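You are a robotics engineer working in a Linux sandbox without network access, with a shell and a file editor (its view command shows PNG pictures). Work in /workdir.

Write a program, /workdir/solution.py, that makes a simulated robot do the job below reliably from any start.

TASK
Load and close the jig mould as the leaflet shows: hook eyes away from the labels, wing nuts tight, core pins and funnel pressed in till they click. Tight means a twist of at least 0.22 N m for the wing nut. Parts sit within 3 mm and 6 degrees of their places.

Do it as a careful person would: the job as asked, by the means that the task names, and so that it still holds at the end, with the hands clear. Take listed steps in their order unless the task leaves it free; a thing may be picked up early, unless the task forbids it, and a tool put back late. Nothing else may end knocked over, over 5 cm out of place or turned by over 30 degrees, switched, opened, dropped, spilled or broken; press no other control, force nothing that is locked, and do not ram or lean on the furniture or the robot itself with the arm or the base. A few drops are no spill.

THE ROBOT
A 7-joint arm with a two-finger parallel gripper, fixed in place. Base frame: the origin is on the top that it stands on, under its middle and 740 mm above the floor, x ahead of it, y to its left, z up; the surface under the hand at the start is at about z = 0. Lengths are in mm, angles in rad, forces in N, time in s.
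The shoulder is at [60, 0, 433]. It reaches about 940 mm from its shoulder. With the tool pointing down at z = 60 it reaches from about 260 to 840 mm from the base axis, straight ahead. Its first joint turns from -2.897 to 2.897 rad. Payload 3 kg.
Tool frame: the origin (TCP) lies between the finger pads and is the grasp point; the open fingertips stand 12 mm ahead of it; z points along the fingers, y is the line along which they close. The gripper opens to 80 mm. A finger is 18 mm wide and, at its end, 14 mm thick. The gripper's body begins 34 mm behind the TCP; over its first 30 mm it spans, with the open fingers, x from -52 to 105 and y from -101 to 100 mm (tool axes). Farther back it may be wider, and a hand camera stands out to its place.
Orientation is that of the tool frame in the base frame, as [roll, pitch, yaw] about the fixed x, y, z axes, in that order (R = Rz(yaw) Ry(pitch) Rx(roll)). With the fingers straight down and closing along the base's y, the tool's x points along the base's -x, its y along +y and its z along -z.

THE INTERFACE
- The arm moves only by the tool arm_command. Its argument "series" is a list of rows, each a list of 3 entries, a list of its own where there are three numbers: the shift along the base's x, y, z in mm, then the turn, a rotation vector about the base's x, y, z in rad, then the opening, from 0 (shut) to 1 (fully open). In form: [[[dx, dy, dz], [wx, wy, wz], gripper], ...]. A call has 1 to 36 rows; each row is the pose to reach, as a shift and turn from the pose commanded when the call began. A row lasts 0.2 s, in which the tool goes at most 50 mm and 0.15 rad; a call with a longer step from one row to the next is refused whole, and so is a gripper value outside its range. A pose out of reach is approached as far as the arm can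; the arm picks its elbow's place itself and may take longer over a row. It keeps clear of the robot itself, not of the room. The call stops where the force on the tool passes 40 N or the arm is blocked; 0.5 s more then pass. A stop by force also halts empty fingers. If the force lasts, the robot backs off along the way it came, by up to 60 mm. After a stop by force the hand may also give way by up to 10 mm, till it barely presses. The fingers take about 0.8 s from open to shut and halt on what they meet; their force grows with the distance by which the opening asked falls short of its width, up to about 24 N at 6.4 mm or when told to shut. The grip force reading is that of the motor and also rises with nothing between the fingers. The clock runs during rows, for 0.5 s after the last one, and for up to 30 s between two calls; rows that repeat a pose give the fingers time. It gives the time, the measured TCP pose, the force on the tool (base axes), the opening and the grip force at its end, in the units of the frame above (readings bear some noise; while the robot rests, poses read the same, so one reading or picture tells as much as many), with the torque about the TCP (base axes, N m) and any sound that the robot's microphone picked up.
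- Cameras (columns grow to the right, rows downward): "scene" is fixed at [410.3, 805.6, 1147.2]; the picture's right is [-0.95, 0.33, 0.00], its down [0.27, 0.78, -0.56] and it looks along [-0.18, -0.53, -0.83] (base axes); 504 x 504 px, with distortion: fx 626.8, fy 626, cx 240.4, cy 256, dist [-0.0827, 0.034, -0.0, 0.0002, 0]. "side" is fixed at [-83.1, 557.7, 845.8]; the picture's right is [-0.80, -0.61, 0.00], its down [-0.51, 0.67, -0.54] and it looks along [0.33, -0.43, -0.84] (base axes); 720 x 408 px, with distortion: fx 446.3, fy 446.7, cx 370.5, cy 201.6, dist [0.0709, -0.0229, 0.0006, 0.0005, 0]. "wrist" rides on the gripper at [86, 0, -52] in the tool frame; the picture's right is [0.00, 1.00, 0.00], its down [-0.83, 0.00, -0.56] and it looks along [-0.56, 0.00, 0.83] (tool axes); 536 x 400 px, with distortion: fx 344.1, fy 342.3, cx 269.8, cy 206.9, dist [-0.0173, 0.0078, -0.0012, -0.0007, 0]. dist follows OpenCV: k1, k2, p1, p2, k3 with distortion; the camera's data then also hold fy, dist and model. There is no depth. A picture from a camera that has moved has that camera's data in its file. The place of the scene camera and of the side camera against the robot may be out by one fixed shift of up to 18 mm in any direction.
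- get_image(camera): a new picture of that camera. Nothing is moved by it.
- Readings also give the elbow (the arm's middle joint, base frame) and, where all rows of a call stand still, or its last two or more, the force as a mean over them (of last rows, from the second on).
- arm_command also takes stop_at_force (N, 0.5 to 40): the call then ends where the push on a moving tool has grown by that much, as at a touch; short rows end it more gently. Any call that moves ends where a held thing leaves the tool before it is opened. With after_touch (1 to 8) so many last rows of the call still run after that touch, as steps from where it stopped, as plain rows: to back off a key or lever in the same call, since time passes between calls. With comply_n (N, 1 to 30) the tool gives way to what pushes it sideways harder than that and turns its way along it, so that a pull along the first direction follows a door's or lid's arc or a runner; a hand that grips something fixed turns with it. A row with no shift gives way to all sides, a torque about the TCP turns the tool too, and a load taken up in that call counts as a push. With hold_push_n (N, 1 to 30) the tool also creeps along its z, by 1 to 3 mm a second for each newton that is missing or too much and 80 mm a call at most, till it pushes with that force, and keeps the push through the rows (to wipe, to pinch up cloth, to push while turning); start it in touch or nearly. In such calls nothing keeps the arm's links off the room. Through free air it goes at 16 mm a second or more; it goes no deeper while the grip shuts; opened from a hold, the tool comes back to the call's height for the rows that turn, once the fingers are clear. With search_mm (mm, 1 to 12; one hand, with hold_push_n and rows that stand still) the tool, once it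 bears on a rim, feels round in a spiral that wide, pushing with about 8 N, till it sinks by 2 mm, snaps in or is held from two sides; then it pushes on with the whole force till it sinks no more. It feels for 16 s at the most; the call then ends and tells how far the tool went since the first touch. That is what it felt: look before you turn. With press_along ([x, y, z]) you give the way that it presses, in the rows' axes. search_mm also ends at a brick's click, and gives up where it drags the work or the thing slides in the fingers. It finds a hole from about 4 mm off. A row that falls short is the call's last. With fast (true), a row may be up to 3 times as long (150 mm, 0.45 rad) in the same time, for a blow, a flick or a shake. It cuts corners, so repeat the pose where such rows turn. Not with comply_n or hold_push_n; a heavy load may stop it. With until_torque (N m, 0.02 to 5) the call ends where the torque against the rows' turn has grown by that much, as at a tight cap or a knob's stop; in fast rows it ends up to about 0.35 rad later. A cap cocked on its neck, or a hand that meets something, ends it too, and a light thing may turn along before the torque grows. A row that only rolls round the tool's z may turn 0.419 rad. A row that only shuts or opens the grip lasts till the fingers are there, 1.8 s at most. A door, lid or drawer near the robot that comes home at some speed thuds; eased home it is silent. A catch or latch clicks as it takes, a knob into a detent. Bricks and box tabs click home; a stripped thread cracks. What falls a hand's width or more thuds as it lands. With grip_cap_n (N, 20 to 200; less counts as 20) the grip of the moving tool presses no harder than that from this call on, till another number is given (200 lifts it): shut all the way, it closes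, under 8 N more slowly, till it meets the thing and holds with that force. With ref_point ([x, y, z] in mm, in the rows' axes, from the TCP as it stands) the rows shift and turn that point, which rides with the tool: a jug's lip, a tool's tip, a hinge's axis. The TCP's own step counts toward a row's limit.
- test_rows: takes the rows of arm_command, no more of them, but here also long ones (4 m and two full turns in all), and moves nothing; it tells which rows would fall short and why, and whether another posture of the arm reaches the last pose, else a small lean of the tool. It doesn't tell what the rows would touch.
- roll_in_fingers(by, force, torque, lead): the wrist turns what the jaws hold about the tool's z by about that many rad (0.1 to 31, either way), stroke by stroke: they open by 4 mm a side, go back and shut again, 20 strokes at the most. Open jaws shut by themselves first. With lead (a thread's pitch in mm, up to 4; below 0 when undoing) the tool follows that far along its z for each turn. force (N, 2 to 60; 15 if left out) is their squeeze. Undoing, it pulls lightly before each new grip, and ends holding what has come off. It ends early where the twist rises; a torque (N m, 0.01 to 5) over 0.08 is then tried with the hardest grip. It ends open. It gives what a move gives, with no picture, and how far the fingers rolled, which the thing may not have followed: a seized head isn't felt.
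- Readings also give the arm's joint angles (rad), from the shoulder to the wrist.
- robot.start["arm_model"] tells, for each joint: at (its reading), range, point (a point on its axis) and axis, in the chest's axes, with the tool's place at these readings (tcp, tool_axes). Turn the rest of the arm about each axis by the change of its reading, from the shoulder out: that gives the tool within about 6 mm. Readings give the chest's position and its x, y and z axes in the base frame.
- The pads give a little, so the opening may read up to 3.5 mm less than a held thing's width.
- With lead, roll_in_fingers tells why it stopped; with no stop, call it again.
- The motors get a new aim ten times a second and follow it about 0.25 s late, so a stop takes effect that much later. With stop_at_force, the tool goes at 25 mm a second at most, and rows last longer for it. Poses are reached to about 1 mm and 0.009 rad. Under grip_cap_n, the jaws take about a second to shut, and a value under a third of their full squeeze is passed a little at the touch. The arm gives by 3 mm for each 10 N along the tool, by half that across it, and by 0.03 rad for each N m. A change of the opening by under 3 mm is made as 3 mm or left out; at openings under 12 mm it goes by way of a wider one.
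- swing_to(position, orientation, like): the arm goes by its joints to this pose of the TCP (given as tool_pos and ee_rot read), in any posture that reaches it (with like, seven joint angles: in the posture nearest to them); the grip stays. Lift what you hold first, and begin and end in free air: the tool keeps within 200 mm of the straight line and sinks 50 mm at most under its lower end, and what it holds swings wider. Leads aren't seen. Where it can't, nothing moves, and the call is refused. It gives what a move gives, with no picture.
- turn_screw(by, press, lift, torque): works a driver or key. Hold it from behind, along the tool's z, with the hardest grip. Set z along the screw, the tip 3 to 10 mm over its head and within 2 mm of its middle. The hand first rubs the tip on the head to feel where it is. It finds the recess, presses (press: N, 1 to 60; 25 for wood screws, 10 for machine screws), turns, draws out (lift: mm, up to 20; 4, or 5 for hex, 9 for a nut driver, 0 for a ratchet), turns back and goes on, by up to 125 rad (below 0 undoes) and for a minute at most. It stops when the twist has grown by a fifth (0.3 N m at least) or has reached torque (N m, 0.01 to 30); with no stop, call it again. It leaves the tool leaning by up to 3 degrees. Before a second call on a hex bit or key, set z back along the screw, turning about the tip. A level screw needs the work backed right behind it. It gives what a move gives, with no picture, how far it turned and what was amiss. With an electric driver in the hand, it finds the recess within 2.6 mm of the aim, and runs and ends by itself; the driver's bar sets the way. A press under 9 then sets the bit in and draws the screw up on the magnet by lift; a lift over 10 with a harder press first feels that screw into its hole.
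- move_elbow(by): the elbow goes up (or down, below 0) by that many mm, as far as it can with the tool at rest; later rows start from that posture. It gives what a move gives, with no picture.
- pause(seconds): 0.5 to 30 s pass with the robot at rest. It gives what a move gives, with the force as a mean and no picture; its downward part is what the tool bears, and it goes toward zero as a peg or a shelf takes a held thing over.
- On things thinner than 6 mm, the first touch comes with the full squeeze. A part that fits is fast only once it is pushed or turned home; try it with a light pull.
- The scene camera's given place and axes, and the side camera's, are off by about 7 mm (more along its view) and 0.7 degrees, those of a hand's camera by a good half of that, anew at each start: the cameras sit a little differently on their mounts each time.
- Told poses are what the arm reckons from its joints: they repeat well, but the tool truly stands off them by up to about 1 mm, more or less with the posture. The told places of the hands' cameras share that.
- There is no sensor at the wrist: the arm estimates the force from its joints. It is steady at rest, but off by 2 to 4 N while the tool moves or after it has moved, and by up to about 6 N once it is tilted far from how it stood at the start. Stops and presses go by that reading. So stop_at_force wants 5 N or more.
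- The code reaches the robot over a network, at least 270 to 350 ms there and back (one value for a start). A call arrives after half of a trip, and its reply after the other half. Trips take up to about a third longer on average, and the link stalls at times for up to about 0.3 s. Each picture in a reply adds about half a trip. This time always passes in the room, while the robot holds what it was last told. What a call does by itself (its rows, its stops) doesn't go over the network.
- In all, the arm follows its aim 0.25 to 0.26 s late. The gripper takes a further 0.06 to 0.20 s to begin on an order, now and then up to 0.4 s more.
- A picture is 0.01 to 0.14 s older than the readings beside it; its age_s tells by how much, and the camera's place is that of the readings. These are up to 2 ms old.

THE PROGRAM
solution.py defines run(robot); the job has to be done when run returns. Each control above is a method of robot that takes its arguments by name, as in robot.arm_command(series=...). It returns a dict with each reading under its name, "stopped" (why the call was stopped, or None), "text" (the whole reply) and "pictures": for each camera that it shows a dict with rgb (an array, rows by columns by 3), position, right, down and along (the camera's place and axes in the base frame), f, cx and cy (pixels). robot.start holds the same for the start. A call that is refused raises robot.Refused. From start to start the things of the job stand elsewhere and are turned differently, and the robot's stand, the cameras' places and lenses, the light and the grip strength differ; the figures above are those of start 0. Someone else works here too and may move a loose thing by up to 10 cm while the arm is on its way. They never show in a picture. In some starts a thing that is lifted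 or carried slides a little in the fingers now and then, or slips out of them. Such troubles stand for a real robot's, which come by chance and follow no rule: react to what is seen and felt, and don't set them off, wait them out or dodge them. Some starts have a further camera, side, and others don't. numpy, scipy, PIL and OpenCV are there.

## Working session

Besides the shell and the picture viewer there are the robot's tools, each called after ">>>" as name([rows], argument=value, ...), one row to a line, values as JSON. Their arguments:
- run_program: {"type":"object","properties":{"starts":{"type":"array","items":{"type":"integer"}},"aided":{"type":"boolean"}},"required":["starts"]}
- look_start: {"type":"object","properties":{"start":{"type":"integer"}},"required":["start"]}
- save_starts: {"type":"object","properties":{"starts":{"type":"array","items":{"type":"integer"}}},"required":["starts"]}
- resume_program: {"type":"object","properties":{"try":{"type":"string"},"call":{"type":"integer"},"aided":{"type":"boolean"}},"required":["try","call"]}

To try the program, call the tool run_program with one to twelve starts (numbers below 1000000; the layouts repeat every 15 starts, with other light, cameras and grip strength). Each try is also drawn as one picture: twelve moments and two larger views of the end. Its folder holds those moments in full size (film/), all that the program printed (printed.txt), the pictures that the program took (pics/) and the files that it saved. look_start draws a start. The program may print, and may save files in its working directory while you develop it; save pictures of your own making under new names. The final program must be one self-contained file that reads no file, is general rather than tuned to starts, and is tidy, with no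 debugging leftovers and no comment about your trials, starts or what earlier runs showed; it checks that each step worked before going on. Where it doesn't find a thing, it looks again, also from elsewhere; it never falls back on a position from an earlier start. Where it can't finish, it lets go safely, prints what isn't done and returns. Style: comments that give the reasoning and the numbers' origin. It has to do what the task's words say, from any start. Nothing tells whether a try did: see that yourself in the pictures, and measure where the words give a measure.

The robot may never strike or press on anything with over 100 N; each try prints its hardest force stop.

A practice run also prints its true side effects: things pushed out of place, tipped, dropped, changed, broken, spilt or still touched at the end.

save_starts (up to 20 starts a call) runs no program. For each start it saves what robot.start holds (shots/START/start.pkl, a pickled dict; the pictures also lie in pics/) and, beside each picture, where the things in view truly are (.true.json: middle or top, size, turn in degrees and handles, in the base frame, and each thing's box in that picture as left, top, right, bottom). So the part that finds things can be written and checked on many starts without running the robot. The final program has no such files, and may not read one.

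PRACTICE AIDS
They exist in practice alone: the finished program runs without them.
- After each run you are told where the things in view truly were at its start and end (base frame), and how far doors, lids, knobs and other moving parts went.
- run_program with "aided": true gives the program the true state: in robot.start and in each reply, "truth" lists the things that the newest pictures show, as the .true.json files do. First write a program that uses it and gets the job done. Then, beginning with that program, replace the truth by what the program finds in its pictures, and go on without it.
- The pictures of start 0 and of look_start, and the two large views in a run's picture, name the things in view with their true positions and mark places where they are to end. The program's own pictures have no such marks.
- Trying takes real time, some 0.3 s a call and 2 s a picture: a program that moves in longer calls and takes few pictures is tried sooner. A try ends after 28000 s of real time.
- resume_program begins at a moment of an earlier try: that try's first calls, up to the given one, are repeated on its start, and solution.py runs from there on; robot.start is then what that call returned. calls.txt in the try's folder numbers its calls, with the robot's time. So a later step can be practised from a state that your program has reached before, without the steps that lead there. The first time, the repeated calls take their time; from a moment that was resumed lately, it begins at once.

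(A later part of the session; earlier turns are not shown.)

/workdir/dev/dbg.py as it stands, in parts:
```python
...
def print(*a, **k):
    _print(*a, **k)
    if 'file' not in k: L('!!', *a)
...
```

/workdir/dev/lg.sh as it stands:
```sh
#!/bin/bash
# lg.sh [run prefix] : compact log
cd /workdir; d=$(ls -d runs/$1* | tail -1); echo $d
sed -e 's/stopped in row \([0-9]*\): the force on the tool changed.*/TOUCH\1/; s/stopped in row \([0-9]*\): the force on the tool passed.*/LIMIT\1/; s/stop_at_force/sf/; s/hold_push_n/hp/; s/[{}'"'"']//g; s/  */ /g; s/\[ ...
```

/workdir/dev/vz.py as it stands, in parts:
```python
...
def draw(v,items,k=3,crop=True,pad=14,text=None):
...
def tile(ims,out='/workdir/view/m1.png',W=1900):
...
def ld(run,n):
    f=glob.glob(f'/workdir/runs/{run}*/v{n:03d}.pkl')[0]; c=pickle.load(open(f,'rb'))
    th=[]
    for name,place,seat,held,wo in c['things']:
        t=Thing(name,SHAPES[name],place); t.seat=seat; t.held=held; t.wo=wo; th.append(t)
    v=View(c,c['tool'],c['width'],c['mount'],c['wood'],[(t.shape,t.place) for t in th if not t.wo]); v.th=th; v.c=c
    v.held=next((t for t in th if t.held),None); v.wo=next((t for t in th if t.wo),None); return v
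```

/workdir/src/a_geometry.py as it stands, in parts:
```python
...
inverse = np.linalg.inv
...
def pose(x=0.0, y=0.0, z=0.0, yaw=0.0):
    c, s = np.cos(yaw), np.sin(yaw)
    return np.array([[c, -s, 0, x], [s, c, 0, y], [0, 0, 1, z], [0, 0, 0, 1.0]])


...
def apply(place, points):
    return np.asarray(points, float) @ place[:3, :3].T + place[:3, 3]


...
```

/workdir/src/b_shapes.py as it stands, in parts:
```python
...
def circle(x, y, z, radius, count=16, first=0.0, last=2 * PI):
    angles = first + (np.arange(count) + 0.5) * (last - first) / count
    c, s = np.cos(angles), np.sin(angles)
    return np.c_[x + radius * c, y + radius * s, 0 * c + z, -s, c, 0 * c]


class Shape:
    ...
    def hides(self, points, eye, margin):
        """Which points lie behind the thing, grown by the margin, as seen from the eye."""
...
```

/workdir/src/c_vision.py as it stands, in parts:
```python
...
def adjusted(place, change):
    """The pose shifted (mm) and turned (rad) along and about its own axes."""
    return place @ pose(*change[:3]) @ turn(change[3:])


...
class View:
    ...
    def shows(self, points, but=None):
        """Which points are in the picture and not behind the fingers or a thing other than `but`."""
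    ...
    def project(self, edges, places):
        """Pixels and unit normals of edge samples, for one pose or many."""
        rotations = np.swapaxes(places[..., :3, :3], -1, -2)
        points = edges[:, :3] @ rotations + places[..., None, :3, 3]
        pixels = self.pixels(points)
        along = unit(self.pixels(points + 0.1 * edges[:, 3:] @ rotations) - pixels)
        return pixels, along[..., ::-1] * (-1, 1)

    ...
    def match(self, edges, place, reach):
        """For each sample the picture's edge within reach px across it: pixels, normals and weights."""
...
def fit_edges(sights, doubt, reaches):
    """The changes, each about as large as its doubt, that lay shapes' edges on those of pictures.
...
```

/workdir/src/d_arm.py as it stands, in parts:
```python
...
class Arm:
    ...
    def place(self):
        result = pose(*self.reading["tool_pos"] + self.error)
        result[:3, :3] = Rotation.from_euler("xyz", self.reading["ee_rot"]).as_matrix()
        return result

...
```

```bash
cd /workdir; cat src/g_job*; cat dev/vz.py; cat dev/t13.py
```

```text
# ----------------------------------------------------------------------------------------------
# The job
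# ----------------------------------------------------------------------------------------------

# Heights of the parts' origins once they are seated.
INSERT_Z, HOOK_Z, DOWEL_Z, COVER_Z, TOP_Z, NUT_Z, FUNNEL_Z = 18, 33.6, 14, 36.2, 46.2, 54.2, 66
PITCH = 1.25  # of the M8 studs


class Job:
    def __init__(self, robot):
        self.arm = Arm(robot)
        self.bench = Bench(robot, self.arm)
        self.hands = Hands(self.arm, self.bench)
        self.wanted = {"cover": 1, **{tint + " insert": 1 for tint in INSERT_TINTS},
                       "funnel": 1, "core pin": 4, "wing nut": 2, "washer": 2, "hook": 4, "dowel": 2}
        self.tints = None

    def read_labels(self):
        """The inserts' tints in the order of the pockets: each goes to the label of its hue."""
        bench = self.bench
        grey = np.array(TINTS["grey"][:2])
        hues = np.zeros((len(POCKETS), 2))
        for view in bench.views:
            for k, x in enumerate(POCKETS):
                colour = view.colour(apply(bench.mould.place, dots(x + np.arange(-15, 16, 3), LABEL_Y + np.array([-3.5, 3.5]), 26)))
                hues[k] += 0 if colour is None else chroma(colour) - bench.wood - grey
        return max(itertools.permutations(INSERT_TINTS),
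                   key=lambda order: np.sum(unit(hues) * unit([TINTS[tint][:2] - grey for tint in order])))

    def install(self, name, seat, put_in):
        """Fetch a part and have it put in; start again where it was moved, lost or did not go home."""
        bench, hands = self.bench, self.hands
        dead_ends = []  # grips in which the seat was out of reach
        for _ in range(8):
            try:
                parts = bench.loose(name)
                if not parts:
                    raise Lost(f"no {name} is in sight")
                plan = hands.come_over(plan for plan in hands.plans(parts, seat) if plan not in dead_ends)
                if plan is None:
                    hands.make_room(bench.loose("rack")[0] if name == "hook" else parts[0], parts, seat)
                    continue
                hands.pick(*plan)
                hands.lift()
                put_in(plan[0], seat)
                self.wanted[name] -= 1
                return
            except NoWay as trouble:
                if not bench.held:
                    raise
                print(f"{trouble}; taking it in another way")
                dead_ends.append(plan)
                hands.put_back()
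            except Lost as trouble:
                print(f"{trouble}; looking round again")
                if bench.held:
                    raise
                self.arm.rise(CARRY)
                self.arm.grip(80)
                bench.survey(self.wanted)
        raise Trouble(f"the {name} could not be put in")

    def sink(self, seat, entry, force=6):
        """Lower the load till it bears. If that is on the rim, `entry` over its seat, feel for the way in."""
        arm, hands = self.arm, self.hands
        arm.lower(arm.height - hands.above(seat) - 3, force=force)
        clicked = False
        if hands.above(seat) > entry - 1.5:
            clicked = arm.press(14, 5, search_mm=3)
        return clicked

    def push_home(self, thing, spot, opening, force):
        """Press on a spot of a seated part with the fingertips. Gives how far it still stands proud."""
        arm = self.arm
        top = apply(thing.place, spot)
        arm.grip(opening)
        over = hand(*top[:2], top[2] + 12 + 16, yaw_of(arm.place))
        arm.rise(over[2, 3])
        arm.go(at_height(over, arm.height), over, step=15)
        arm.lower(top[2] + 12 - 3)
        clicked = arm.press(force, 8)
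        proud = arm.height - 12 - top[2]
        arm.ease()
        arm.rise(arm.height + 25, step=12)
        return proud, clicked

    def inspect(self, thing):
        """Look at a part in the mould. Gives its pose in its seat's frame, or None if it is not there."""
        arm, bench = self.arm, self.bench
        arm.rise(thing.place[2, 3] + thing.shape.top + 45)
        arm.grip(70)
        view = bench.look(without=thing)
        bench.measure_mould(view)
        twist = 0.2 * bool(KINDS[thing.name].period)
        place, support = view.locate(thing.shape, thing.place, 5, twist, [2, 2, 0.5, 0.01, 0.01, twist / 4])
        return inverse(thing.place) @ place if support > 0.4 else None

    def confirm(self, thing):
        """The task allows 3 mm and 6 degrees; some of that is kept for the camera's error."""
        off = self.inspect(thing)
        if off is None or np.linalg.norm(off[:3, 3]) > 2.5 or abs(yaw_of(off)) > 0.09:
            raise Trouble(f"the {thing.name} does not lie in its place")
        return off

    def put_insert(self, thing, seat):
        arm, bench = self.arm, self.bench
        self.hands.bring(seat, 13)
        self.sink(seat, 8)
        if self.hands.above(seat) > 6.5:
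            raise Trouble("the insert does not go into its pocket")
        arm.press(12, 4)
        self.hands.check_hold(bench.look())
        along = thing.place[:3, 1]
        if abs(along[2]) > 0.04:  # one end has met the rim and tipped it between the pads: draw that end off
            arm.press(8, 0, between(arm.place, [shifted(arm.place, *-2.5 * np.sign(along[2]) * along[:2])], 1))
        self.hands.let_go(seat, 3.2)  # no wider: the next insert is only 16 mm away
        proud, _ = self.push_home(thing, (0, -8, 18), 12, 28)
        if proud > 0.8:  # it sits askew in its pocket
            proud = max(self.push_home(thing, (0, y, 18), 12, 28)[0] for y in (24, -24))
        if proud > 1.5:
            raise Trouble("the insert does not go down")
        off = self.confirm(thing)
        thing.seat = seat @ pose(*off[:2, 3])

    def put_hook(self, thing, seat):
        # The fingertips land on the insert's rim, and the hook drops the last 4 mm into its recess.
        self.hands.bring(seat, 9)
        self.arm.lower(self.arm.height - 9)
        self.hands.let_go(seat, 11)
        self.confirm(thing)

    def put_dowel(self, thing, seat):
        seat = self.hands.bring(seat, 16)
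        self.sink(seat, 12)
        self.arm.press(20, 8)
        if self.hands.above(seat) > 9:
            raise Trouble("the dowel does not go into its hole")
        self.hands.let_go(seat, 9)
        proud, _ = self.push_home(thing, (0, 0, 40), 0, 30)
        if abs(proud) > 1.5:
            raise Trouble("the dowel does not go down")

    def put_cover(self, thing, seat):
        self.hands.bring(seat, 31)
        self.arm.lower(self.arm.height - 34, force=7)
        self.arm.press(8, 8, comply_n=2)
        if self.hands.above(seat) > 15:
            raise Trouble("the cover does not go over the dowels")
        self.hands.let_go(seat, 16)
        proud, _ = self.push_home(thing, (0, BOSS_Y, 31), 8, 20)
        if proud > 1.5:
            raise Trouble("the cover does not go down")
        self.confirm(thing)

    def put_washer(self, thing, seat):
        seat = self.hands.bring(seat, 21)
        self.sink(seat, 17)
        if self.hands.above(seat) > 14:
            raise Trouble("the washer does not go onto its stud")
        self.hands.let_go(seat, 12)
        self.confirm(thing)

    def put_nut(self, thing, seat):
        arm = self.arm
        seat = self.hands.bring(seat, 13)
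        self.sink(seat, 11)
        arm.press(10, 4)
        low, _ = self.wrist_range()
        self.twist(max(low, -1.0), 0.1)
        if not arm.lower(arm.height + 7, force=7):  # a nut on its thread cannot be lifted
            raise Trouble("the wing nut does not take the thread")
        thing.place = arm.place @ self.bench.in_hand
        thing.seat, self.bench.held = inverse(self.bench.mould.place) @ thing.place, None
        arm.grip(50)

    def put_snap(self, thing, seat, entry, top, opening):
        seat = self.hands.bring(seat, entry + 4)
        self.arm.lower(self.arm.height - entry - 7)
        clicked = self.arm.press(20, 5, search_mm=4)
        if not clicked and self.hands.above(seat) > entry - 1.5:
            raise Trouble(f"the {thing.name} does not go into its hole")
        self.hands.let_go(seat, 12)
        proud, clicked_now = self.push_home(thing, (0, 0, top), opening, 20 if clicked else 30)
        if not (clicked or clicked_now) or proud > 2.5:
            raise Trouble(f"the {thing.name} did not click home")

    def put_pin(self, thing, seat):
        self.put_snap(thing, seat, 11, 14, 0)

    def put_funnel(self, thing, seat):
        self.put_snap(thing, seat, 12, 20, 12)

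    # --- screwing the wing nuts down

    def wrist_range(self):
        """How far the hand can turn on the spot, clockwise (below 0) and the other way."""
        arm, ends = self.arm, []
        obstacles = self.bench.obstacles()[len(STAND):]  # the robot itself is its controller's care
        for way in (-1, 1):
            angle = 0.0
            while abs(angle) < PI and gap(moved(spun(arm.place, angle + 0.1 * way), HAND), obstacles) > 8 \
                    and arm.chain.follow(arm.joints, [spun(arm.place, (angle + 0.1 * way) * k / 4) for k in (1, 2, 3, 4)])[1][0] < 0.8:
                angle += 0.1 * way
            good, bad = 0.0, angle + 0.1 * way
            while abs(bad - good) > 0.11:
                if arm.reaches([spun(arm.place, angle / 2), spun(arm.place, angle + 0.06 * way)]):
                    good = angle
                else:
                    bad = angle
                angle = (good + bad) / 2
            ends.append(good)
        return ends

    def twist(self, angle, step, **options):
        count = int(np.ceil(abs(angle) / step)) or 1
        return self.arm.command([spun(self.arm.place, angle * k / count) for k in range(1, count + 1)], **options)

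    def measure_nut(self, nut):
        """With the open hand round it: the nut's height over its washer; its pose is updated."""
        bench = self.bench
        view = bench.look(without=nut)
        bench.measure_mould(view)
        down = bench.mould.place @ pose(ENDS[int(nut.seat[0, 3] > 0)], STUD_Y, NUT_Z)
        places = np.array([down @ pose(0, 0, z, yaw) for z in np.arange(-1, 10, 0.7) for yaw in np.arange(0, PI, 0.08)])
        guesses = places[np.argsort(-view.agreement(NUT.edges, places, 1.5))[:30:6]]
        place, support = max((view.fit(NUT, guess, [0.15, 0.15, 2, 0, 0, 0.1]) for guess in guesses), key=lambda fit: fit[1])
        if support < 0.3:
            raise Trouble("the wing nut is not seen on its stud")
        nut.seat = inverse(bench.mould.place) @ pose(*down[:2, 3], place[2, 3], yaw_of(place))
        nut.place = bench.mould.place @ nut.seat
        return nut.seat[2, 3] - NUT_Z

    def go_to_nut(self, nut):
        """Stand round the nut with open fingers, at a height that holds its hub all the way down."""
        arm, bench = self.arm, self.bench
        if np.hypot(*(arm.place - nut.place)[:2, 3]) > 5:
            arm.rise(CARRY)
            arm.grip(50)
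            for _, _, there in self.hands.seat_options(NUT, pose(*nut.seat[:2, 3], NUT_Z), hand(0, 0, 16, 0)):
                try:
                    bench.travel(at_height(there, CARRY), [there])
                    break
                except NoWay:
                    continue
            else:
                raise NoWay("no way to the wing nut")
            bench.measure_mould(bench.look())
        over = hand(*nut.place[:2, 3], arm.height, yaw_of(arm.place))
        arm.trim(over)
        if arm.lower(bench.mould.place[2, 3] + NUT_Z + 16, step=4, force=7):
            raise Trouble("the fingers touched something by the wing nut")

    def take_nut(self, nut, low, high):
        """Turn the open hand back, square to the wings, and shut it. Gives how far it can then turn on."""
        arm = self.arm
        now = (low + high) / 2 + wrapped(yaw_of(arm.place) - (low + high) / 2)
        # The pads hold the hub or the wings' tips; up to 0.3 rad off they square the nut themselves.
        start = min(high, high + 0.3 - (high + 0.3 - yaw_of(nut.place)) % (PI / 2))
        self.twist(start - now, 0.4)
        arm.trim(hand(*nut.place[:2, 3], self.bench.mould.place[2, 3] + NUT_Z + 16, yaw_of(arm.place)))
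        arm.grip(0)
        return start - low

    def leave_nut(self, nut):
        """Open the hand. Gives the twist that it bore till then: the reading's error stays while the arm rests."""
        arm = self.arm
        nut.place = pose(*nut.place[:3, 3], yaw_of(arm.place) + PI / 2 * (arm.width > 26))
        twist = arm.reading["torque"][2]
        arm.grip(50)
        return twist - arm.reading["torque"][2]

    def screw(self, nut, leave=None):
        """Screw the nut down till it is `leave` mm over its washer or, without that, till it is tight."""
        arm = self.arm
        self.go_to_nut(nut)
        low, high = yaw_of(arm.place) + np.array(self.wrist_range())
        if high - low < 1:
            raise Trouble("no room to turn the wing nut")
        for _ in range(20):
            due = (self.measure_nut(nut) - (leave or 0.5)) * 2 * PI / PITCH
            if due < 0.6:
                break
            for _ in range(5):
                angle = min(self.take_nut(nut, low, high), due, 5)
                stopped = self.twist(-angle, 0.3, until_torque=0.45)
                self.leave_nut(nut)
                due -= angle
                if due < 0.6 or stopped:
                    break
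        if leave is not None:
            return
        for _ in range(12):
            room = self.take_nut(nut, low, high)
            first = arm.reading["torque"][2]
            while room > 0.1 and arm.reading["torque"][2] - first < 0.6:
                self.twist(-min(room, 0.2), 0.1)
                room -= 0.2
                print("      step", round(room, 1), round(np.degrees(yaw_of(arm.place))), arm.width, arm.reading["torque"][2], arm.reading["force"], file=_LOG, flush=True)
            borne = self.leave_nut(nut)
            self.measure_nut(nut)
            if borne > 0.4:
                return
        raise Trouble("the wing nut does not get tight")

    # --- the steps

    def find_parts(self):
        self.bench.survey(self.wanted)
        self.tints = self.read_labels()

    def load_insert(self, pocket):
        self.install(self.tints[pocket] + " insert", pose(POCKETS[pocket], 0, INSERT_Z), self.put_insert)

    def load_hook(self, pocket):
        insert = self.bench.seated(self.tints[pocket] + " insert")[0]
        self.install("hook", insert.seat @ pose(-0.3, -3, HOOK_Z - INSERT_Z), self.put_hook)

    def put_rack_back(self):
        for rack in self.bench.loose("rack"):
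            for _ in range(3):
                if distance(rack.place, rack.home) > 20:
                    self.hands.slide(rack, (rack.home - rack.place)[:2, 3])
            if distance(rack.place, rack.home) > 40:
                raise Trouble("the rack does not go back to its place")

    def tighten_nuts(self):
        first, second = sorted(self.bench.seated("wing nut"), key=lambda nut: nut.seat[0, 3])
        for nut in (second, first, second):
            self.screw(nut)

    def steps(self):
        """The job in the leaflet's order, as (name, method, arguments)."""
        install = self.install
        return [("finding the parts", self.find_parts),
                *[(f"insert {k + 1}", self.load_insert, k) for k in range(4)],
                *[(f"hook {k + 1}", self.load_hook, k) for k in range(4)],
                ("putting the hooks' rack back", self.put_rack_back),
                *[(f"dowel {k + 1}", install, "dowel", pose(x, DOWEL_Y, DOWEL_Z), self.put_dowel) for k, x in enumerate(ENDS)],
                ("the cover", install, "cover", pose(z=COVER_Z), self.put_cover),
                *[(f"washer {k + 1}", install, "washer", pose(x, STUD_Y, TOP_Z), self.put_washer) for k, x in enumerate(ENDS)],
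                ("wing nut 1", install, "wing nut", pose(ENDS[0], STUD_Y, NUT_Z), self.put_nut),
                # The studs stand outside the inserts that carry the cover, so one tight nut alone would tip it.
                ("running wing nut 1 down", lambda: self.screw(self.bench.seated("wing nut")[0], leave=0.6)),
                ("wing nut 2", install, "wing nut", pose(ENDS[1], STUD_Y, NUT_Z), self.put_nut),
                ("tightening the wing nuts", self.tighten_nuts),
                *[(f"core pin {k + 1}", install, "core pin", pose(x + PIN_X, PIN_Y, TOP_Z), self.put_pin)
                  for k, x in enumerate(POCKETS)],
                ("the funnel", install, "funnel", pose(0, BOSS_Y, FUNNEL_Z), self.put_funnel),
                ("clearing the hand", self.arm.rise, CARRY + 10)]


def run(robot):
    steps = Job(robot).steps()
    for number, (_, method, *arguments) in enumerate(steps):
        try:
            method(*arguments)
        except (Trouble, robot.Refused) as trouble:
            print(f"Stopped: {trouble}. Not done: {', '.join(step[0] for step in steps[number:])}.")
            return
    print("The mould is loaded and closed.")
import os,sys,pickle,glob,time; sys.path.insert(0,'/workdir')
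import solution as S
from solution import *
np.set_printoptions(precision=2,suppress=True,linewidth=180)
NOM=np.eye(4); NOM[:3,:3]=np.array([[0,1,0],[-.827,0,-.5622],[-.5622,0,.827]]).T; NOM[:3,3]=[86.2,0,-51.9]
def told(c):
    T=np.eye(4); u,_,v=np.linalg.svd(np.array([c['right'],c['down'],c['along']]).T); T[:3,:3]=u@v; T[:3,3]=c['position']; return T
def read(c):
    T=pose(*c['tool_pos']); T[:3,:3]=Rotation.from_euler('xyz',c['ee_rot']).as_matrix(); return T
_W={}
def woodof(d,v):
    if d not in _W:
        F=sorted(glob.glob(d+'/t?.pkl')) or sorted(glob.glob('/workdir/runs/005_start0/[wni]*.pkl'))
        _W[d]=np.median(np.concatenate([chroma(np.log(pickle.load(open(f,'rb'))['rgb'][::4,::4]+14.)).reshape(-1,2) for f in F]),0)
    return _W[d]
def load(f,mount=None,src='cam'):
    c=pickle.load(open(f,'rb'))
    if 'pictures' in c: c=c['pictures']['wrist']
    v=View(c,told(c)@inverse(NOM) if src=='cam' else read(c),c.get('width',80),NOM if mount is None else mount,None); v.name=f; v.wood=woodof(os.path.dirname(f),v); return v
def truths(d):
    T={}
    for f in glob.glob(d+'/*.pkl'):
        for t in pickle.load(open(f,'rb')).get('truth') or []: T[(t['name'],tuple(t['centre'][:2]))]=t
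    return list(T.values())
def tpose(t,z=None): return pose(*t['centre'][:2],t['foot_top_z'][0] if z is None else z,np.radians(t['yaw']))
def P6(T): return np.r_[T[:3,3],np.degrees(Rotation.from_matrix(T[:3,:3]).as_euler('xyz'))]
def draw(v,items,k=3,crop=True,pad=14,text=None):
    im=cv2.resize(v.picture['rgb'][:,:,::-1],None,fx=k,fy=k,interpolation=cv2.INTER_CUBIC); im=(255*(im/255.)**0.7).astype(np.uint8); U=[]
    for shape,place in items:
        e=v.visible_edges(shape,place,place); uv=v.pixels(apply(place,e[:,:3])); U.append(uv)
        for a,b in uv: cv2.circle(im,(int((a+.5)*k),int((b+.5)*k)),1,(0,255,0),-1)
    U=np.vstack(U) if U else []
    if crop and len(U):
        lo=np.clip(U.min(0)-pad,0,[535,399])*k; hi=np.clip(U.max(0)+pad,0,[535,399])*k; im=im[int(lo[1]):int(hi[1])+1,int(lo[0]):int(hi[0])+1].copy()
    if text: cv2.putText(im,text,(2,12),0,.42,(0,255,255))
    return im
def tile(ims,out='/workdir/view/m1.png',W=1900):
    rows=[];cur=[];w=0
    for im in ims:
        im=im[:,:W]
        if w+im.shape[1]>W: rows.append(cur);cur=[];w=0
        cur.append(im);w+=im.shape[1]
    rows.append(cur); o=[]
    for r in rows:
        h=max(i.shape[0] for i in r); x=np.hstack([np.pad(i,((0,h-i.shape[0]),(0,0),(0,0))) for i in r]); o.append(np.pad(x,((0,2),(0,W-x.shape[1]),(0,0))))
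    cv2.imwrite(out,np.vstack(o))
DIRS=sorted(glob.glob('/workdir/runs/029*')+glob.glob('/workdir/runs/031*'))
SHAPES={'rack':RACK,**{k:v.shape for k,v in KINDS.items()}}
def ld(run,n):
    f=glob.glob(f'/workdir/runs/{run}*/v{n:03d}.pkl')[0]; c=pickle.load(open(f,'rb'))
    th=[]
    for name,place,seat,held,wo in c['things']:
        t=Thing(name,SHAPES[name],place); t.seat=seat; t.held=held; t.wo=wo; th.append(t)
    v=View(c,c['tool'],c['width'],c['mount'],c['wood'],[(t.shape,t.place) for t in th if not t.wo]); v.th=th; v.c=c
    v.held=next((t for t in th if t.held),None); v.wo=next((t for t in th if t.wo),None); return v
from vz import *
class B: pass
for run in sys.argv[1:]:
  first=None
  for f in sorted(glob.glob(f'/workdir/runs/{run}*/v*.pkl')):
    n=int(f[-7:-4]); v=ld(run,n); t=v.held
    if not t: first=None; continue
    if first is None: first=cur=v.c['in_hand']
    b=B(); b.held=t; b.in_hand=cur; t.place[:]=v.tool@cur
    s=Bench.measure_held(b,v); cur=b.in_hand
    print(run[-2:],n,t.name,round(s,2),P6(b.in_hand@inverse(first)))
```

```bash
cd /workdir; nproc; free -g; df -h /workdir | tail -1; ls -d runs/* | tr '\n' ' '; for d in runs/02[0-9]* runs/03[0-3]*; do echo $d $(stat -c %y $d/calls.txt | cut -c12-19) $(grep -h "^\[.*== " $d/log.txt 2>/dev/null | tail -1); done; ls runs/040*| head -30
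```

```text
2
               total        used        free      shared  buff/cache   available
Mem:               3           0           3           0           0           3
Swap:              0           0           0
/dev/vda        252G  2.6G   79G   4% /
runs/002_start0 runs/003_start11 runs/004_start0 runs/005_start0 runs/006_start0 runs/007_start0 runs/008_start0 runs/009_start0 runs/010_start0 runs/011_start0 runs/012_start0 runs/013_start0 runs/014_start0 runs/015_start0 runs/016_start0 runs/017_start0 runs/018_start0 runs/019_start0 runs/020_start0 runs/021_start0 runs/022_start0 runs/023_start0 runs/024_start0 runs/025_start0 runs/026_start15 runs/028_start15 runs/029_start15 runs/030_start15 runs/031_start16 runs/031_start17 runs/031_start18 runs/031_start20 runs/031_start21 runs/031_start22 runs/031_start24 runs/031_start28 runs/032_start15 runs/033_start15 runs/033_start16 runs/034_start16 runs/035_start16 runs/036_start16 runs/037_start15 runs/038_start15 runs/039_start15 runs/040_start15 runs/041_start15 runs/020_start0 00:00:00
runs/021_start0 00:00:00
runs/022_start0 00:00:00
runs/023_start0 00:00:00
runs/024_start0 00:00:00
runs/025_start0 00:00:00
runs/026_start15 00:00:00
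runs/028_start15 00:00:00
runs/029_start15 00:00:00
runs/030_start15 00:00:00
runs/031_start16 00:00:00
runs/031_start17 00:00:00
runs/031_start18 00:00:00
runs/031_start20 00:00:00
runs/031_start21 00:00:00
runs/031_start22 00:00:00
runs/031_start24 00:00:00
runs/031_start28 00:00:00
runs/032_start15 00:00:00 [140] == the green insert t 229.9 cpu 60
runs/033_start15 00:00:00 [114] == 3 insert 3 t 193.4 cpu 57 wall 203
runs/033_start16 00:00:00 [189] == 4 insert 4 t 346.4 cpu 96 wall 331
calls.txt
film
film.png
log.txt
pics
printed.txt
solution.py
state_10.pk
state_11.pk
state_12.pk
state_13.pk
state_14.pk
state_15.pk
state_16.pk
state_17.pk
state_18.pk
state_19.pk
state_20.pk
state_21.pk
state_22.pk
state_23.pk
state_24.pk
v074.pkl
v075.pkl
v076.pkl
v077.pkl
v078.pkl
v079.pkl
v080.pkl
v081.pkl
```

```bash
cd /workdir; W=170 dev/lg.sh 040 | head -150
```

```text
runs/040_start15
[386] == 10 dowel 1 t 618.5 cpu 0 wall 142
[391] v74 measure dowel True err [0.5 1. 0.] 0.0
[393] v75 measure dowel True err [0.4 0.9 0.] 0.0
[395] cmd sf: 7 z 44.2 F [0.6, 0.5, 2.0] T -0.01 w 29.4 
[396] picked dowel [0. 0. 37. 180. 0. 135.] w 10.7 q [-0.64 0.62 -0.07 2.63 -0.4 -0.12 0.48]
[402] v76 held 0.86 [-1. 0. 0. -0.1 -0. -0.] err [-0.6 1.1 0.2] 0.0
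[402] v76 mould 0.85 [245.42 67.77 0.89] -89.94
[405] v77 held 0.84 [-0.9 0. 0. -0.1 -0.1 0.] err [-0.7 0.3 0.] 0.0
[405] v77 mould 0.86 [245.35 67.66 0.42] -89.97
[407] v78 held 0.82 [-0.9 0. 0. -0.1 -0.2 0.] err [-0.1 0.6 -0.2] 0.0
[407] v78 mould 0.81 [245.08 67.58 0.37] -89.99
[409] v79 held 0.89 [-2.5 -0. 0.8 0.1 -2.9 0.] err [-2.7 1. -0.1] 0.0
[409] v79 mould 0.82 [244.95 67.49 0.64] -90.05
[411] cmd sf: 6 z 63.5 F [0.5, 0.1, 1.1] T 0.06 w 10.7 TOUCH6
[412] cmd hp: 14, search_mm: 3 z 53.1 F [0.1, 0.0, 1.6] T -0.2 w 10.9 stopped in row 5: it sank and bears again, or is held from t
[413] cmd hp: 20 z 51.9 F [0.5, -1.4, 17.5] T -0.14 w 10.9 
[413] let go at -0.6
[420] cmd sf: 6 z 66.4 F [-0.1, -0.3, 2.5] T -0.14 w 0.0 TOUCH12
[421] cmd hp: 30 z 66.4 F [0.0, -2.4, 29.0] T -0.18 w 0.0 
[423] pushed -0.2 False
[423] == 11 dowel 2 t 684.8 cpu 3 wall 211
[429] v80 measure dowel True err [-0.5 1.1 -0.] 0.0
[431] v81 measure dowel True err [-0.1 1. -0.] 0.0
[432] cmd sf: 7 z 44.1 F [0.1, 0.5, 1.1] T -0.18 w 29.9 
[433] picked dowel [0. 0. 37. 180. 0. 157.5] w 10.7 q [-0.47 0.62 -0.17 2.69 -0.54 -0.19 0.32]
[439] v82 held 0.86 [0.2 -0.1 0.2 -0. 0.1 -0.] err [-0.1 0. -0.] 0.0
[439] v82 mould 0.85 [244.93 67.27 0.41] -90.25
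[442] v83 held 0.81 [-1.2 -0.1 1.1 0.1 -0.9 0.] err [-2.3 0.3 -0.2] 0.0
[442] v83 mould 0.86 [245.14 67.21 0.26] -90.33
[444] v84 held 0.83 [-1.2 -0.1 1. 0.1 -1.1 0.] err [-2. 0.8 -0.2] 0.0
[444] v84 mould 0.83 [245.01 67.4 0.29] -90.39
[446] v85 held 0.81 [-1.1 -0.2 1. 0.1 -1.1 0.] err [-1.9 0.7 -0.5] 0.0
[446] v85 mould 0.83 [245.02 67.25 0.15] -90.33
[448] cmd sf: 6 z 63.4 F [-1.0, 0.3, 1.0] T 0.03 w 10.7 TOUCH6
[449] cmd hp: 14, search_mm: 3 z 50.0 F [-0.6, 0.0, 3.0] T -0.1 w 10.9 stopped in row 5: it sank and bears again, or is held from t
[450] cmd hp: 20 z 50.0 F [-0.4, -0.9, 20.7] T -0.1 w 10.9 
[450] let go at -2.1
[457] cmd sf: 6 z 66.3 F [-1.6, -0.7, 0.5] T -0.21 w 0.0 TOUCH12
[458] cmd hp: 30 z 66.2 F [-0.9, -3.3, 31.6] T -0.1 w 0.0 
[460] pushed 0.1 False
[460] == 12 the cover t 757.2 cpu 6 wall 292
[464] swing [0.136, 0.401, -0.419, 2.695, -2.033, -0.183, -1.386]
[465] swing [-0.178, 0.323, -0.168, 2.822, -1.613, -0.056, -1.899]
[469] v86 measure cover True err [-0.1 0.2 -0.2] 0.3
[471] v87 measure cover True err [-0.6 0.5 -0.2] 0.2
[472] cmd sf: 7 z 26.4 F [0.6, -0.7, 1.2] T -0.06 w 55.6 
[473] picked cover [0. -10. 25. 180. 0. 90.] w 32.0 q [0.28 0.75 -0.31 2.42 -1.53 -0.21 -1.62]
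[478] v88 held 0.72 [-0.1 0. -0. -0.1 0.6 0.2] err [1. 1. 0.8] 0.3
[478] v88 mould 0.88 [244.95 67.66 0.88] -90.15
[481] v89 held 0.69 [-0.1 0. 0.1 -0.1 0.6 0.2] err [0.5 0.9 0.9] -0.2
[481] v89 mould 0.78 [244.92 67.85 0.46] -90.14
[482] cmd sf: 7 z 62.5 F [-0.9, 0.3, -4.9] T -0.07 w 32.0 TOUCH21
[483] cmd hp: 8, comply_n: 2 z 61.3 F [-0.5, 0.7, -2.9] T -0.15 w 32.0 
[483] let go at -0.5
[490] cmd sf: 6 z 80.2 F [-0.3, 0.4, 0.9] T -0.11 w 8.1 LIMIT13
[491] cmd hp: 20 z 80.0 F [-0.1, -0.8, 21.0] T -0.1 w 8.1 
[493] pushed 0.3 False
[496] v90 mould 0.24 [244.92 67.85 0.46] -90.14
[496] v90 inspect [-0.5 -0.5 -0.1 0.2 0. -0.] err [0.9 -0.1 0.5] -0.1
[496] == 13 washer 1 t 815.9 cpu 12 wall 389
[501] v91 measure washer True err [-0.4 0.3 0.] 0.0
[503] v92 measure washer True err [-0.3 0.1 0.] 0.0
[505] cmd sf: 7 z 14.0 F [0.3, 0.9, 2.0] T -0.04 w 40.0 
[506] picked washer [0. 0. 14.5 -180. 0. -112.5] w 20.5 q [0.69 0.85 0.29 2.19 -1.06 0.25 0.75]
[511] v93 held 0.52 [-0.2 -0.1 -0.3 0. 0.8 -0.] err [-0.3 0.5 -0.] 0.0
[511] v93 mould 0.69 [244.57 68.36 0.94] -90.38
[514] v94 held 0.5 [-0.5 -0.1 -0.2 0. 1.4 -0.] err [-0.6 0.7 0.1] 0.0
[514] v94 mould 0.6 [244.9 68.04 1.18] -90.22
[516] v95 held 0.77 [3.4 -0.1 -2.2 -0. 0.7 0.] err [3.8 0.6 1.6] 0.0
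[516] v95 mould 0.62 [245.16 68.19 0.98] -90.19
[518] v96 held 0.79 [3.4 -0.1 -2.2 -0.1 0.7 0.] err [3.5 0.6 2.] 0.0
[518] v96 mould 0.65 [244.62 68.37 1.06] -90.21
[520] cmd sf: 6 z 78.1 F [0.0, 0.2, 0.7] T -0.04 w 20.5 TOUCH3
[521] cmd hp: 14, search_mm: 3 z 60.4 F [0.5, -1.9, 9.6] T 0.11 w 20.3 stopped in row 5: it sank and bears again, or is held from t
[521] let go at 0.8
[527] v97 mould 0.64 [244.58 68.34 1.01] -90.31
[527] v97 inspect [-0.9 -0.5 -0.1 0. 0.1 0.] err [0.2 1.4 1.2] 0.0
[527] == 14 washer 2 t 860.5 cpu 14 wall 430
[532] v98 measure washer True err [-1. 0.4 0.] 0.0
[534] v99 measure washer True err [-0.4 0.6 0.] 0.0
[536] cmd sf: 7 z 14.8 F [0.8, -0.4, 1.9] T -0.04 w 40.3 
[537] picked washer [0. 0. 14.5 -180. 0. -112.5] w 19.5 q [0.76 0.82 0.3 2.27 -1.26 0.22 1.04]
[543] v100 held 0.86 [0.9 0. 0.2 0. -0.1 0.] err [0.5 0.7 -0.3] 0.0
[543] v100 mould 0.68 [244.44 68.18 0.63] -89.99
[546] v101 held 0.88 [1. 0. 0.2 0.1 -0.3 0.] err [0.4 -0.1 -0.1] 0.0
[546] v101 mould 0.61 [244.8 68.16 0.68] -90.19
[548] v102 held 0.86 [1. 0. 0.1 0.1 -0.3 0.] err [0.1 0.5 -0.2] 0.0
[548] v102 mould 0.62 [244.53 68.46 0.73] -90.17
[550] v103 held 0.88 [1. 0. 0.1 0.1 -0.3 0.] err [0.4 0.3 -0.3] 0.0
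[550] v103 mould 0.61 [244.76 68.23 0.56] -90.21
[551] cmd sf: 6 z 60.9 F [-0.8, 0.9, 1.8] T -0.01 w 19.5 TOUCH15
[551] let go at -0.5
[556] v104 mould 0.57 [244.61 68.42 0.58] -90.14
[556] v104 inspect [-0.7 -0. -0.1 -0.1 0. -0.] err [-0.7 1.5 0.8] 0.0
[556] == 15 wing nut 1 t 904.5 cpu 18 wall 463
[561] v105 measure wing nut True err [-0.6 0.4 -0.5] 179.7
[563] v106 measure wing nut True err [-0.6 1.9 -0.5] 179.6
[565] cmd sf: 7 z 14.4 F [-0.3, -0.1, 1.0] T -0.07 w 34.3 
[566] picked wing nut [0. 0. 14.5 180. 0. 180.] w 14.8 q [0.67 0.83 0.19 2.17 -0.76 0.2 0.27]
[571] v107 held 0.65 [6.4 -0.1 -3.9 0. -0.4 0.2] err [5.2 0.7 3.6] 179.7
[571] v107 mould 0.64 [244.47 68.36 0.72] -90.24
[574] v108 held 0.66 [6.5 -0.1 -3.9 0.2 -0.5 0.2] err [4.5 0.4 4.1] 179.6
[574] v108 mould 0.68 [245.03 68.16 1.23] -90.13
[576] v109 held 0.65 [6.4 -0. -3.9 0.1 -0.6 0.4] err [5. 0.6 3.8] 179.9
[576] v109 mould 0.66 [244.86 68.28 1.02] -90.17
[578] v110 held 0.56 [6.2 -0.1 -3.9 -0.1 -0.6 0.6] err [4.9 0.4 3.5] 179.7
[578] v110 mould 0.66 [244.84 68.22 0.82] -90.16
[580] cmd sf: 6 z 77.9 F [0.7, -1.1, 1.2] T -0.09 w 14.8 TOUCH3
[581] cmd hp: 14, search_mm: 3 z 77.1 F [-0.9, 0.1, 0.2] T -0.06 w 14.0 stopped in row 5: it sank and bears again, or is held from t
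[582] cmd hp: 10 z 77.1 F [-0.2, -0.5, 10.0] T -0.04 w 14.0 
[584] range [-3. 2.2]
[586] cmd sf: 7 z 76.8 F [0.9, 5.4, 0.4] T -0.11 w 14.0 TOUCH3
[587] == 16 running wing nut 1 down t 954.3 cpu 21 wall 546
[593] v111 mould 0.7 [244.42 68.68 0.85] -90.03
[595] cmd sf: 7 z 71.4 F [0.4, 0.0, 2.1] T -0.1 w 50.2 
[597] range [-3. 3.]
[598] v112 mould 0.55 [244.6 68.52 0.81] -90.02
[598] v112 nut gap 6.89 err [-0.4 0.5 0.4] 0.8
[602] cmd until_torque: 0.45 z 70.7 F [-1.3, -0.8, 0.0] T -0.02 w 15.1 
[607] cmd until_torque: 0.45 z 70.5 F [2.8, -1.7, 1.4] T -0.08 w 38.0 
[612] cmd until_torque: 0.45 z 70.0 F [-0.4, 0.1, -1.2] T -0.03 w 14.0 
[616] cmd until_torque: 0.45 z 70.2 F [-0.9, 1.8, 0.9] T -0.08 w 14.0 
[618] v113 mould 0.42 [244.87 68.67 -0.09] -89.82
[618] v113 nut gap 4.51 err [-0.5 0.6 0.1] -179.4
[621] cmd until_torque: 0.45 z 69.9 F [0.4, -0.6, -0.3] T -0.04 w 37.7 
[626] cmd until_torque: 0.45 z 70.5 F [-1.3, -8.3, 1.0] T -0.09 w 36.4 
[631] cmd until_torque: 0.45 z 70.4 F [-2.3, -10.5, 1.2] T -0.06 w 14.0 
[635] cmd z 70.6 F [-0.8, -1.1, 0.5] T -0.11 w 50.2 out of reach, approached as fa
[637] cmd until_torque: 0.45 z 69.6 F [-0.1, 1.7, 1.9] T -0.11 w 36.4 
[639] v114 mould 0.43 [245.16 68.84 -0.45] -89.95
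[639] v114 nut gap 1.4 err [0.1 0.8 0.7] -178.5
[643] cmd until_torque: 0.45 z 69.1 F [-4.8, 1.5, -0.5] T -0.17 w 36.9 
[645] v115 mould 0.58 [243.98 68.38 0.02] -90.17
[645] v115 nut gap 0.63 err [-0.7 0.4 0.3] -10.7
[645] == 17 wing nut 2 t 1100.0 cpu 23 wall 847
[650] v116 measure wing nut True err [0. 1. -0.5] -180.0
[652] v117 measure wing nut True err [-0.6 1.2 -0.5] 179.9
[654] cmd sf: 7 z 15.3 F [0.1, -0.6, 3.4] T -0.19 w 34.1 
[655] picked wing nut [0. 0. 14.5 180. 0. 180.] w 14.8 q [0.11 0.91 0.55 2.3 -1.55 0.42 -0.27]
[660] swing [-0.337, 0.335, 0.309, 2.829, -1.634, 0.105, -1.119]
[663] v118 held 0.57 [-1.1 0. 0.2 -0.1 -0. -0.4] err [-1.2 0.6 0.5] 180.0
[663] v118 mould 0.76 [244.12 68.63 0.59] -89.96
[666] v119 held 0.66 [-1.3 0. 0.1 -0.1 -0.1 -0.7] err [-2.1 0.1 -0.1] -179.8
[666] v119 mould 0.64 [244.32 68.62 0.58] -90.2
[668] v120 held 0.67 [-1.3 0. 0.1 -0. -0. -0.8] err [-1.8 0.5 0.5] -179.2
[668] v120 mould 0.63 [244.37 68.96 0.68] -90.25
[670] v121 held 0.65 [-1.4 0. 0.2 0. -0. -0.8] err [-2.2 0.6 0.3] 179.9
[670] v121 mould 0.6 [244.36 69.03 0.55] -90.23
[672] cmd sf: 6 z 76.2 F [0.2, -3.1, 2.7] T -0.17 w 14.0 TOUCH6
```

```bash
cd /workdir; cat > dev/t15.py <<'E'
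from vz import *
# held parts with the model at the true pose (told-pose errors ~0.5 mm remain), refitted across the ray only
H={'dowel':('dowel pin',20),'washer':('thick washer',4),'wing nut':('wing nut',10.5),'core pin':('core pin',None)}
ims=[]
for run,n in [(a.split(':')[0],int(a.split(':')[1])) for a in sys.argv[1:]]:
    v=ld(run,n); t=v.held
    first=None
    for m in range(n,0,-1):
        try: w=ld(run,m)
        except Exception: break
        if not w.held: break
        first=w.c['in_hand']
    t.place[:]=v.tool@first
    sight=v,t.shape,lambda c: adjusted(v.tool,c)@first,t.place
    ch,sup=fit_edges([sight],[1.5,.5,.01,.001,.001,.03],(4,2.5,1.5,1.5)); P=adjusted(v.tool,ch)@first
    ch2,sup2=fit_edges([sight],[5,.5,5,.001,.001,.03],(4,2.5,2.5,1.5,1.5,1.5))
    print(run,n,t.name,ch[:3],sup,'free',ch2[:3],sup2)
    t.place[:]=P
    ims.append(draw(v,[(t.shape,t.place)],k=5,pad=16,text=f'{run}:{n}'))
tile(ims)
E
cd dev; for f in ../runs/040*/v*.pkl; do :; done; python - <<'E'
from vz import *
for f in sorted(glob.glob('/workdir/runs/040*/v*.pkl')):
    n=int(f[-7:-4]); v=ld('040',n)
    if v.held: print(n,v.held.name,end='; ')
E
python t15.py 040:76 040:79 040:93 040:96 040:107 040:118
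```

```text
76 dowel; 77 dowel; 78 dowel; 79 dowel; 82 dowel; 83 dowel; 84 dowel; 85 dowel; 88 cover; 89 cover; 93 washer; 94 washer; 95 washer; 96 washer; 100 washer; 101 washer; 102 washer; 103 washer; 107 wing nut; 108 wing nut; 109 wing nut; 110 wing nut; 118 wing nut; 119 wing nut; 120 wing nut; 121 wing nut; 148 core pin; 149 core pin; 150 core pin; 153 core pin; 154 core pin; 155 core pin; 156 core pin; 159 core pin; 160 core pin; 161 core pin; 162 core pin; 165 core pin; 166 core pin; 167 core pin; 170 funnel; 171 funnel; 172 funnel; 040 76 dowel [-0.5   0.03 -0.  ] [0.86] free [ 0.39  0.06 -0.52] [0.86]
040 79 dowel [-0.47 -0.01 -0.  ] [0.77] free [-0.36 -0.   -0.07] [0.77]
040 93 washer [ 0.5  -0.05 -0.  ] [0.72] free [-3.66 -0.07  2.23] [0.6]
040 96 washer [ 0.63  0.01 -0.  ] [0.79] free [-3.73 -0.07  2.3 ] [0.57]
040 107 wing nut [ 0.46 -0.13 -0.  ] [0.54] free [ 2.45 -0.13 -1.35] [0.57]
040 118 wing nut [-1.14 -0.02 -0.  ] [0.64] free [-3.06 -0.05  1.26] [0.64]
```

View /workdir/view/m1.png

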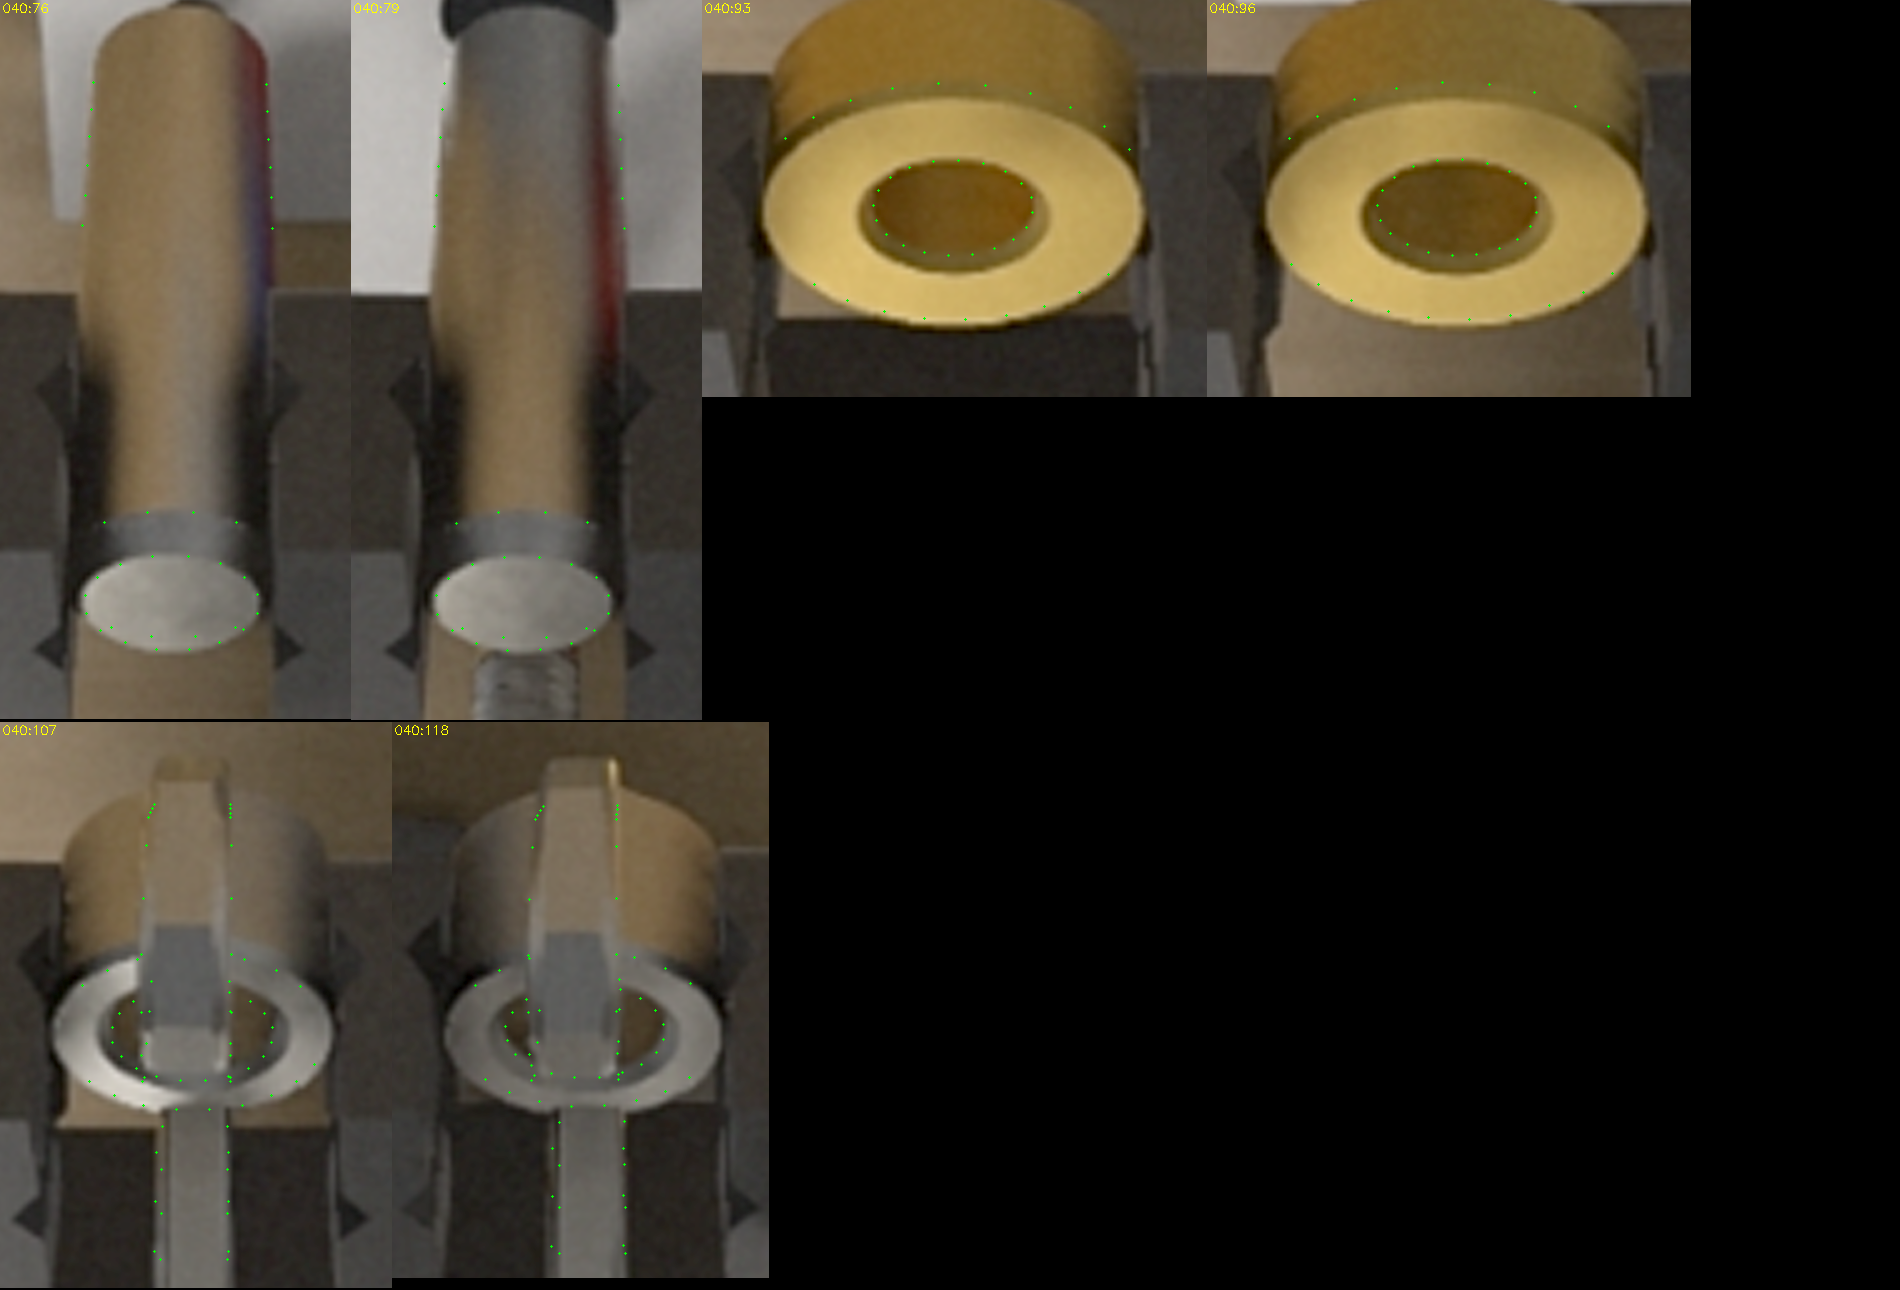

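```bash
cd /workdir/dev; cat > t16.py <<'E'
from vz import *
from scipy.optimize import least_squares
def first_of(run,n):
    first=None
    for m in range(n,0,-1):
        try: w=ld(run,m)
        except Exception: break
        if not w.held: break
        first=w.c['in_hand']
    return first
def fitcirc(ns,circs,rounds):
    # circs: list of (z,r,freez); per view x,y shift
    V=[ld('040',n) for n in ns]; F=[first_of('040',n) for n in ns]
    p=np.r_[np.array([c[:2] for c in circs]).ravel(),np.zeros(2*len(V))]; p0=p.copy(); K=len(circs)
    for reach in (3,2,1.5,1.5):
        M=[]
        for i,v in enumerate(V):
            P=v.tool@pose(*p[2*K+2*i:2*K+2*i+2])@F[i]; v.held.place[:]=P
            for k in range(K):
                e=circle(0,0,p[2*k],p[2*k+1],60); eye=apply(inverse(P),v.camera[:3,3])
                ok=v.shows(apply(P,e[:,:3]),v.held.place)&~v.held.shape.hides(e[:,:3],eye,-.45)
                if ok.sum()>3: M.append((i,k,ok,*v.match(e[ok],P,reach)))
        def res(p):
            R=[]
            for i,k,ok,t,nn,w in M:
                v=V[i]; P=v.tool@pose(*p[2*K+2*i:2*K+2*i+2])@F[i]
                R.append(((v.project(circle(0,0,p[2*k],p[2*k+1],60)[ok],P)[0]-t)*nn).sum(1)*w**.5)
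            R.append([(p[2*k]-p0[2*k])*(1 if circs[k][2] else 100) for k in range(K)])
            return np.concatenate(R)
        p=least_squares(res,p,loss='cauchy',f_scale=.6).x
    print(V[0].held.name,p[:2*K].reshape(-1,2).round(2).tolist(),p[2*K:].round(1))
fitcirc([93,96,100,103],[(8,10.4,0),(8,5.2,0),(.6,11,1),(7.3,4.5,1),(7.3,11,1)],None)
fitcirc([107,110,118,121],[(10,7.1,0),(10,4.9,0),(.6,7.8,1),(9.3,4.2,1)],None)
fitcirc([76,79,82,85],[(40,4.5,0),(38.5,6,1),(1.5,6,1)],None)
fitcirc([148,150,153,156,159,165],[(14,6.4,0),(13.2,7,1),(.8,7,1)],None)
E
python t16.py; python t15.py 040:148 040:156 040:165 040:170 040:172
```

```text
washer [[8.0, 10.36], [8.0, 5.35], [0.41, 11.02], [7.25, 32.85], [7.45, 11.07]] [-0.4 -0.  -0.4 -0.1 -1.3 -0.1 -1.3 -0. ]
wing nut [[10.0, 7.42], [10.0, 5.28], [0.85, 8.0], [9.3, 0.01]] [ 0.4 -0.1  0.3 -0.1  0.4 -0.1  0.5 -0.2]
dowel [[40.0, 4.51], [38.78, 6.51], [1.06, 6.03]] [-0.5  0.  -0.5 -0.  -0.  -0.1 -0.  -0.2]
core pin [[14.0, 7.3], [14.0, 7.3], [-0.25, 6.74]] [-0.8 -0.1 -0.9 -0.1 -0.8 -0.1 -0.7 -0.1 -0.9 -0.1  1.  -0.2]
040 148 core pin [-1.   -0.11 -0.  ] [0.55] free [ 3.18 -0.07 -2.43] [0.63]
040 156 core pin [-0.8  -0.05 -0.  ] [0.53] free [ 0.82 -0.05 -0.98] [0.69]
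040 165 core pin [0.81 0.11 0.  ] [0.58] free [-0.1  -0.01  0.54] [0.55]
040 170 funnel [ 0.06  0.09 -0.  ] [0.8] free [ 1.14 -0.   -0.73] [0.98]
040 172 funnel [ 0.06  0.09 -0.  ] [0.79] free [ 1.16  0.   -0.74] [0.97]
```

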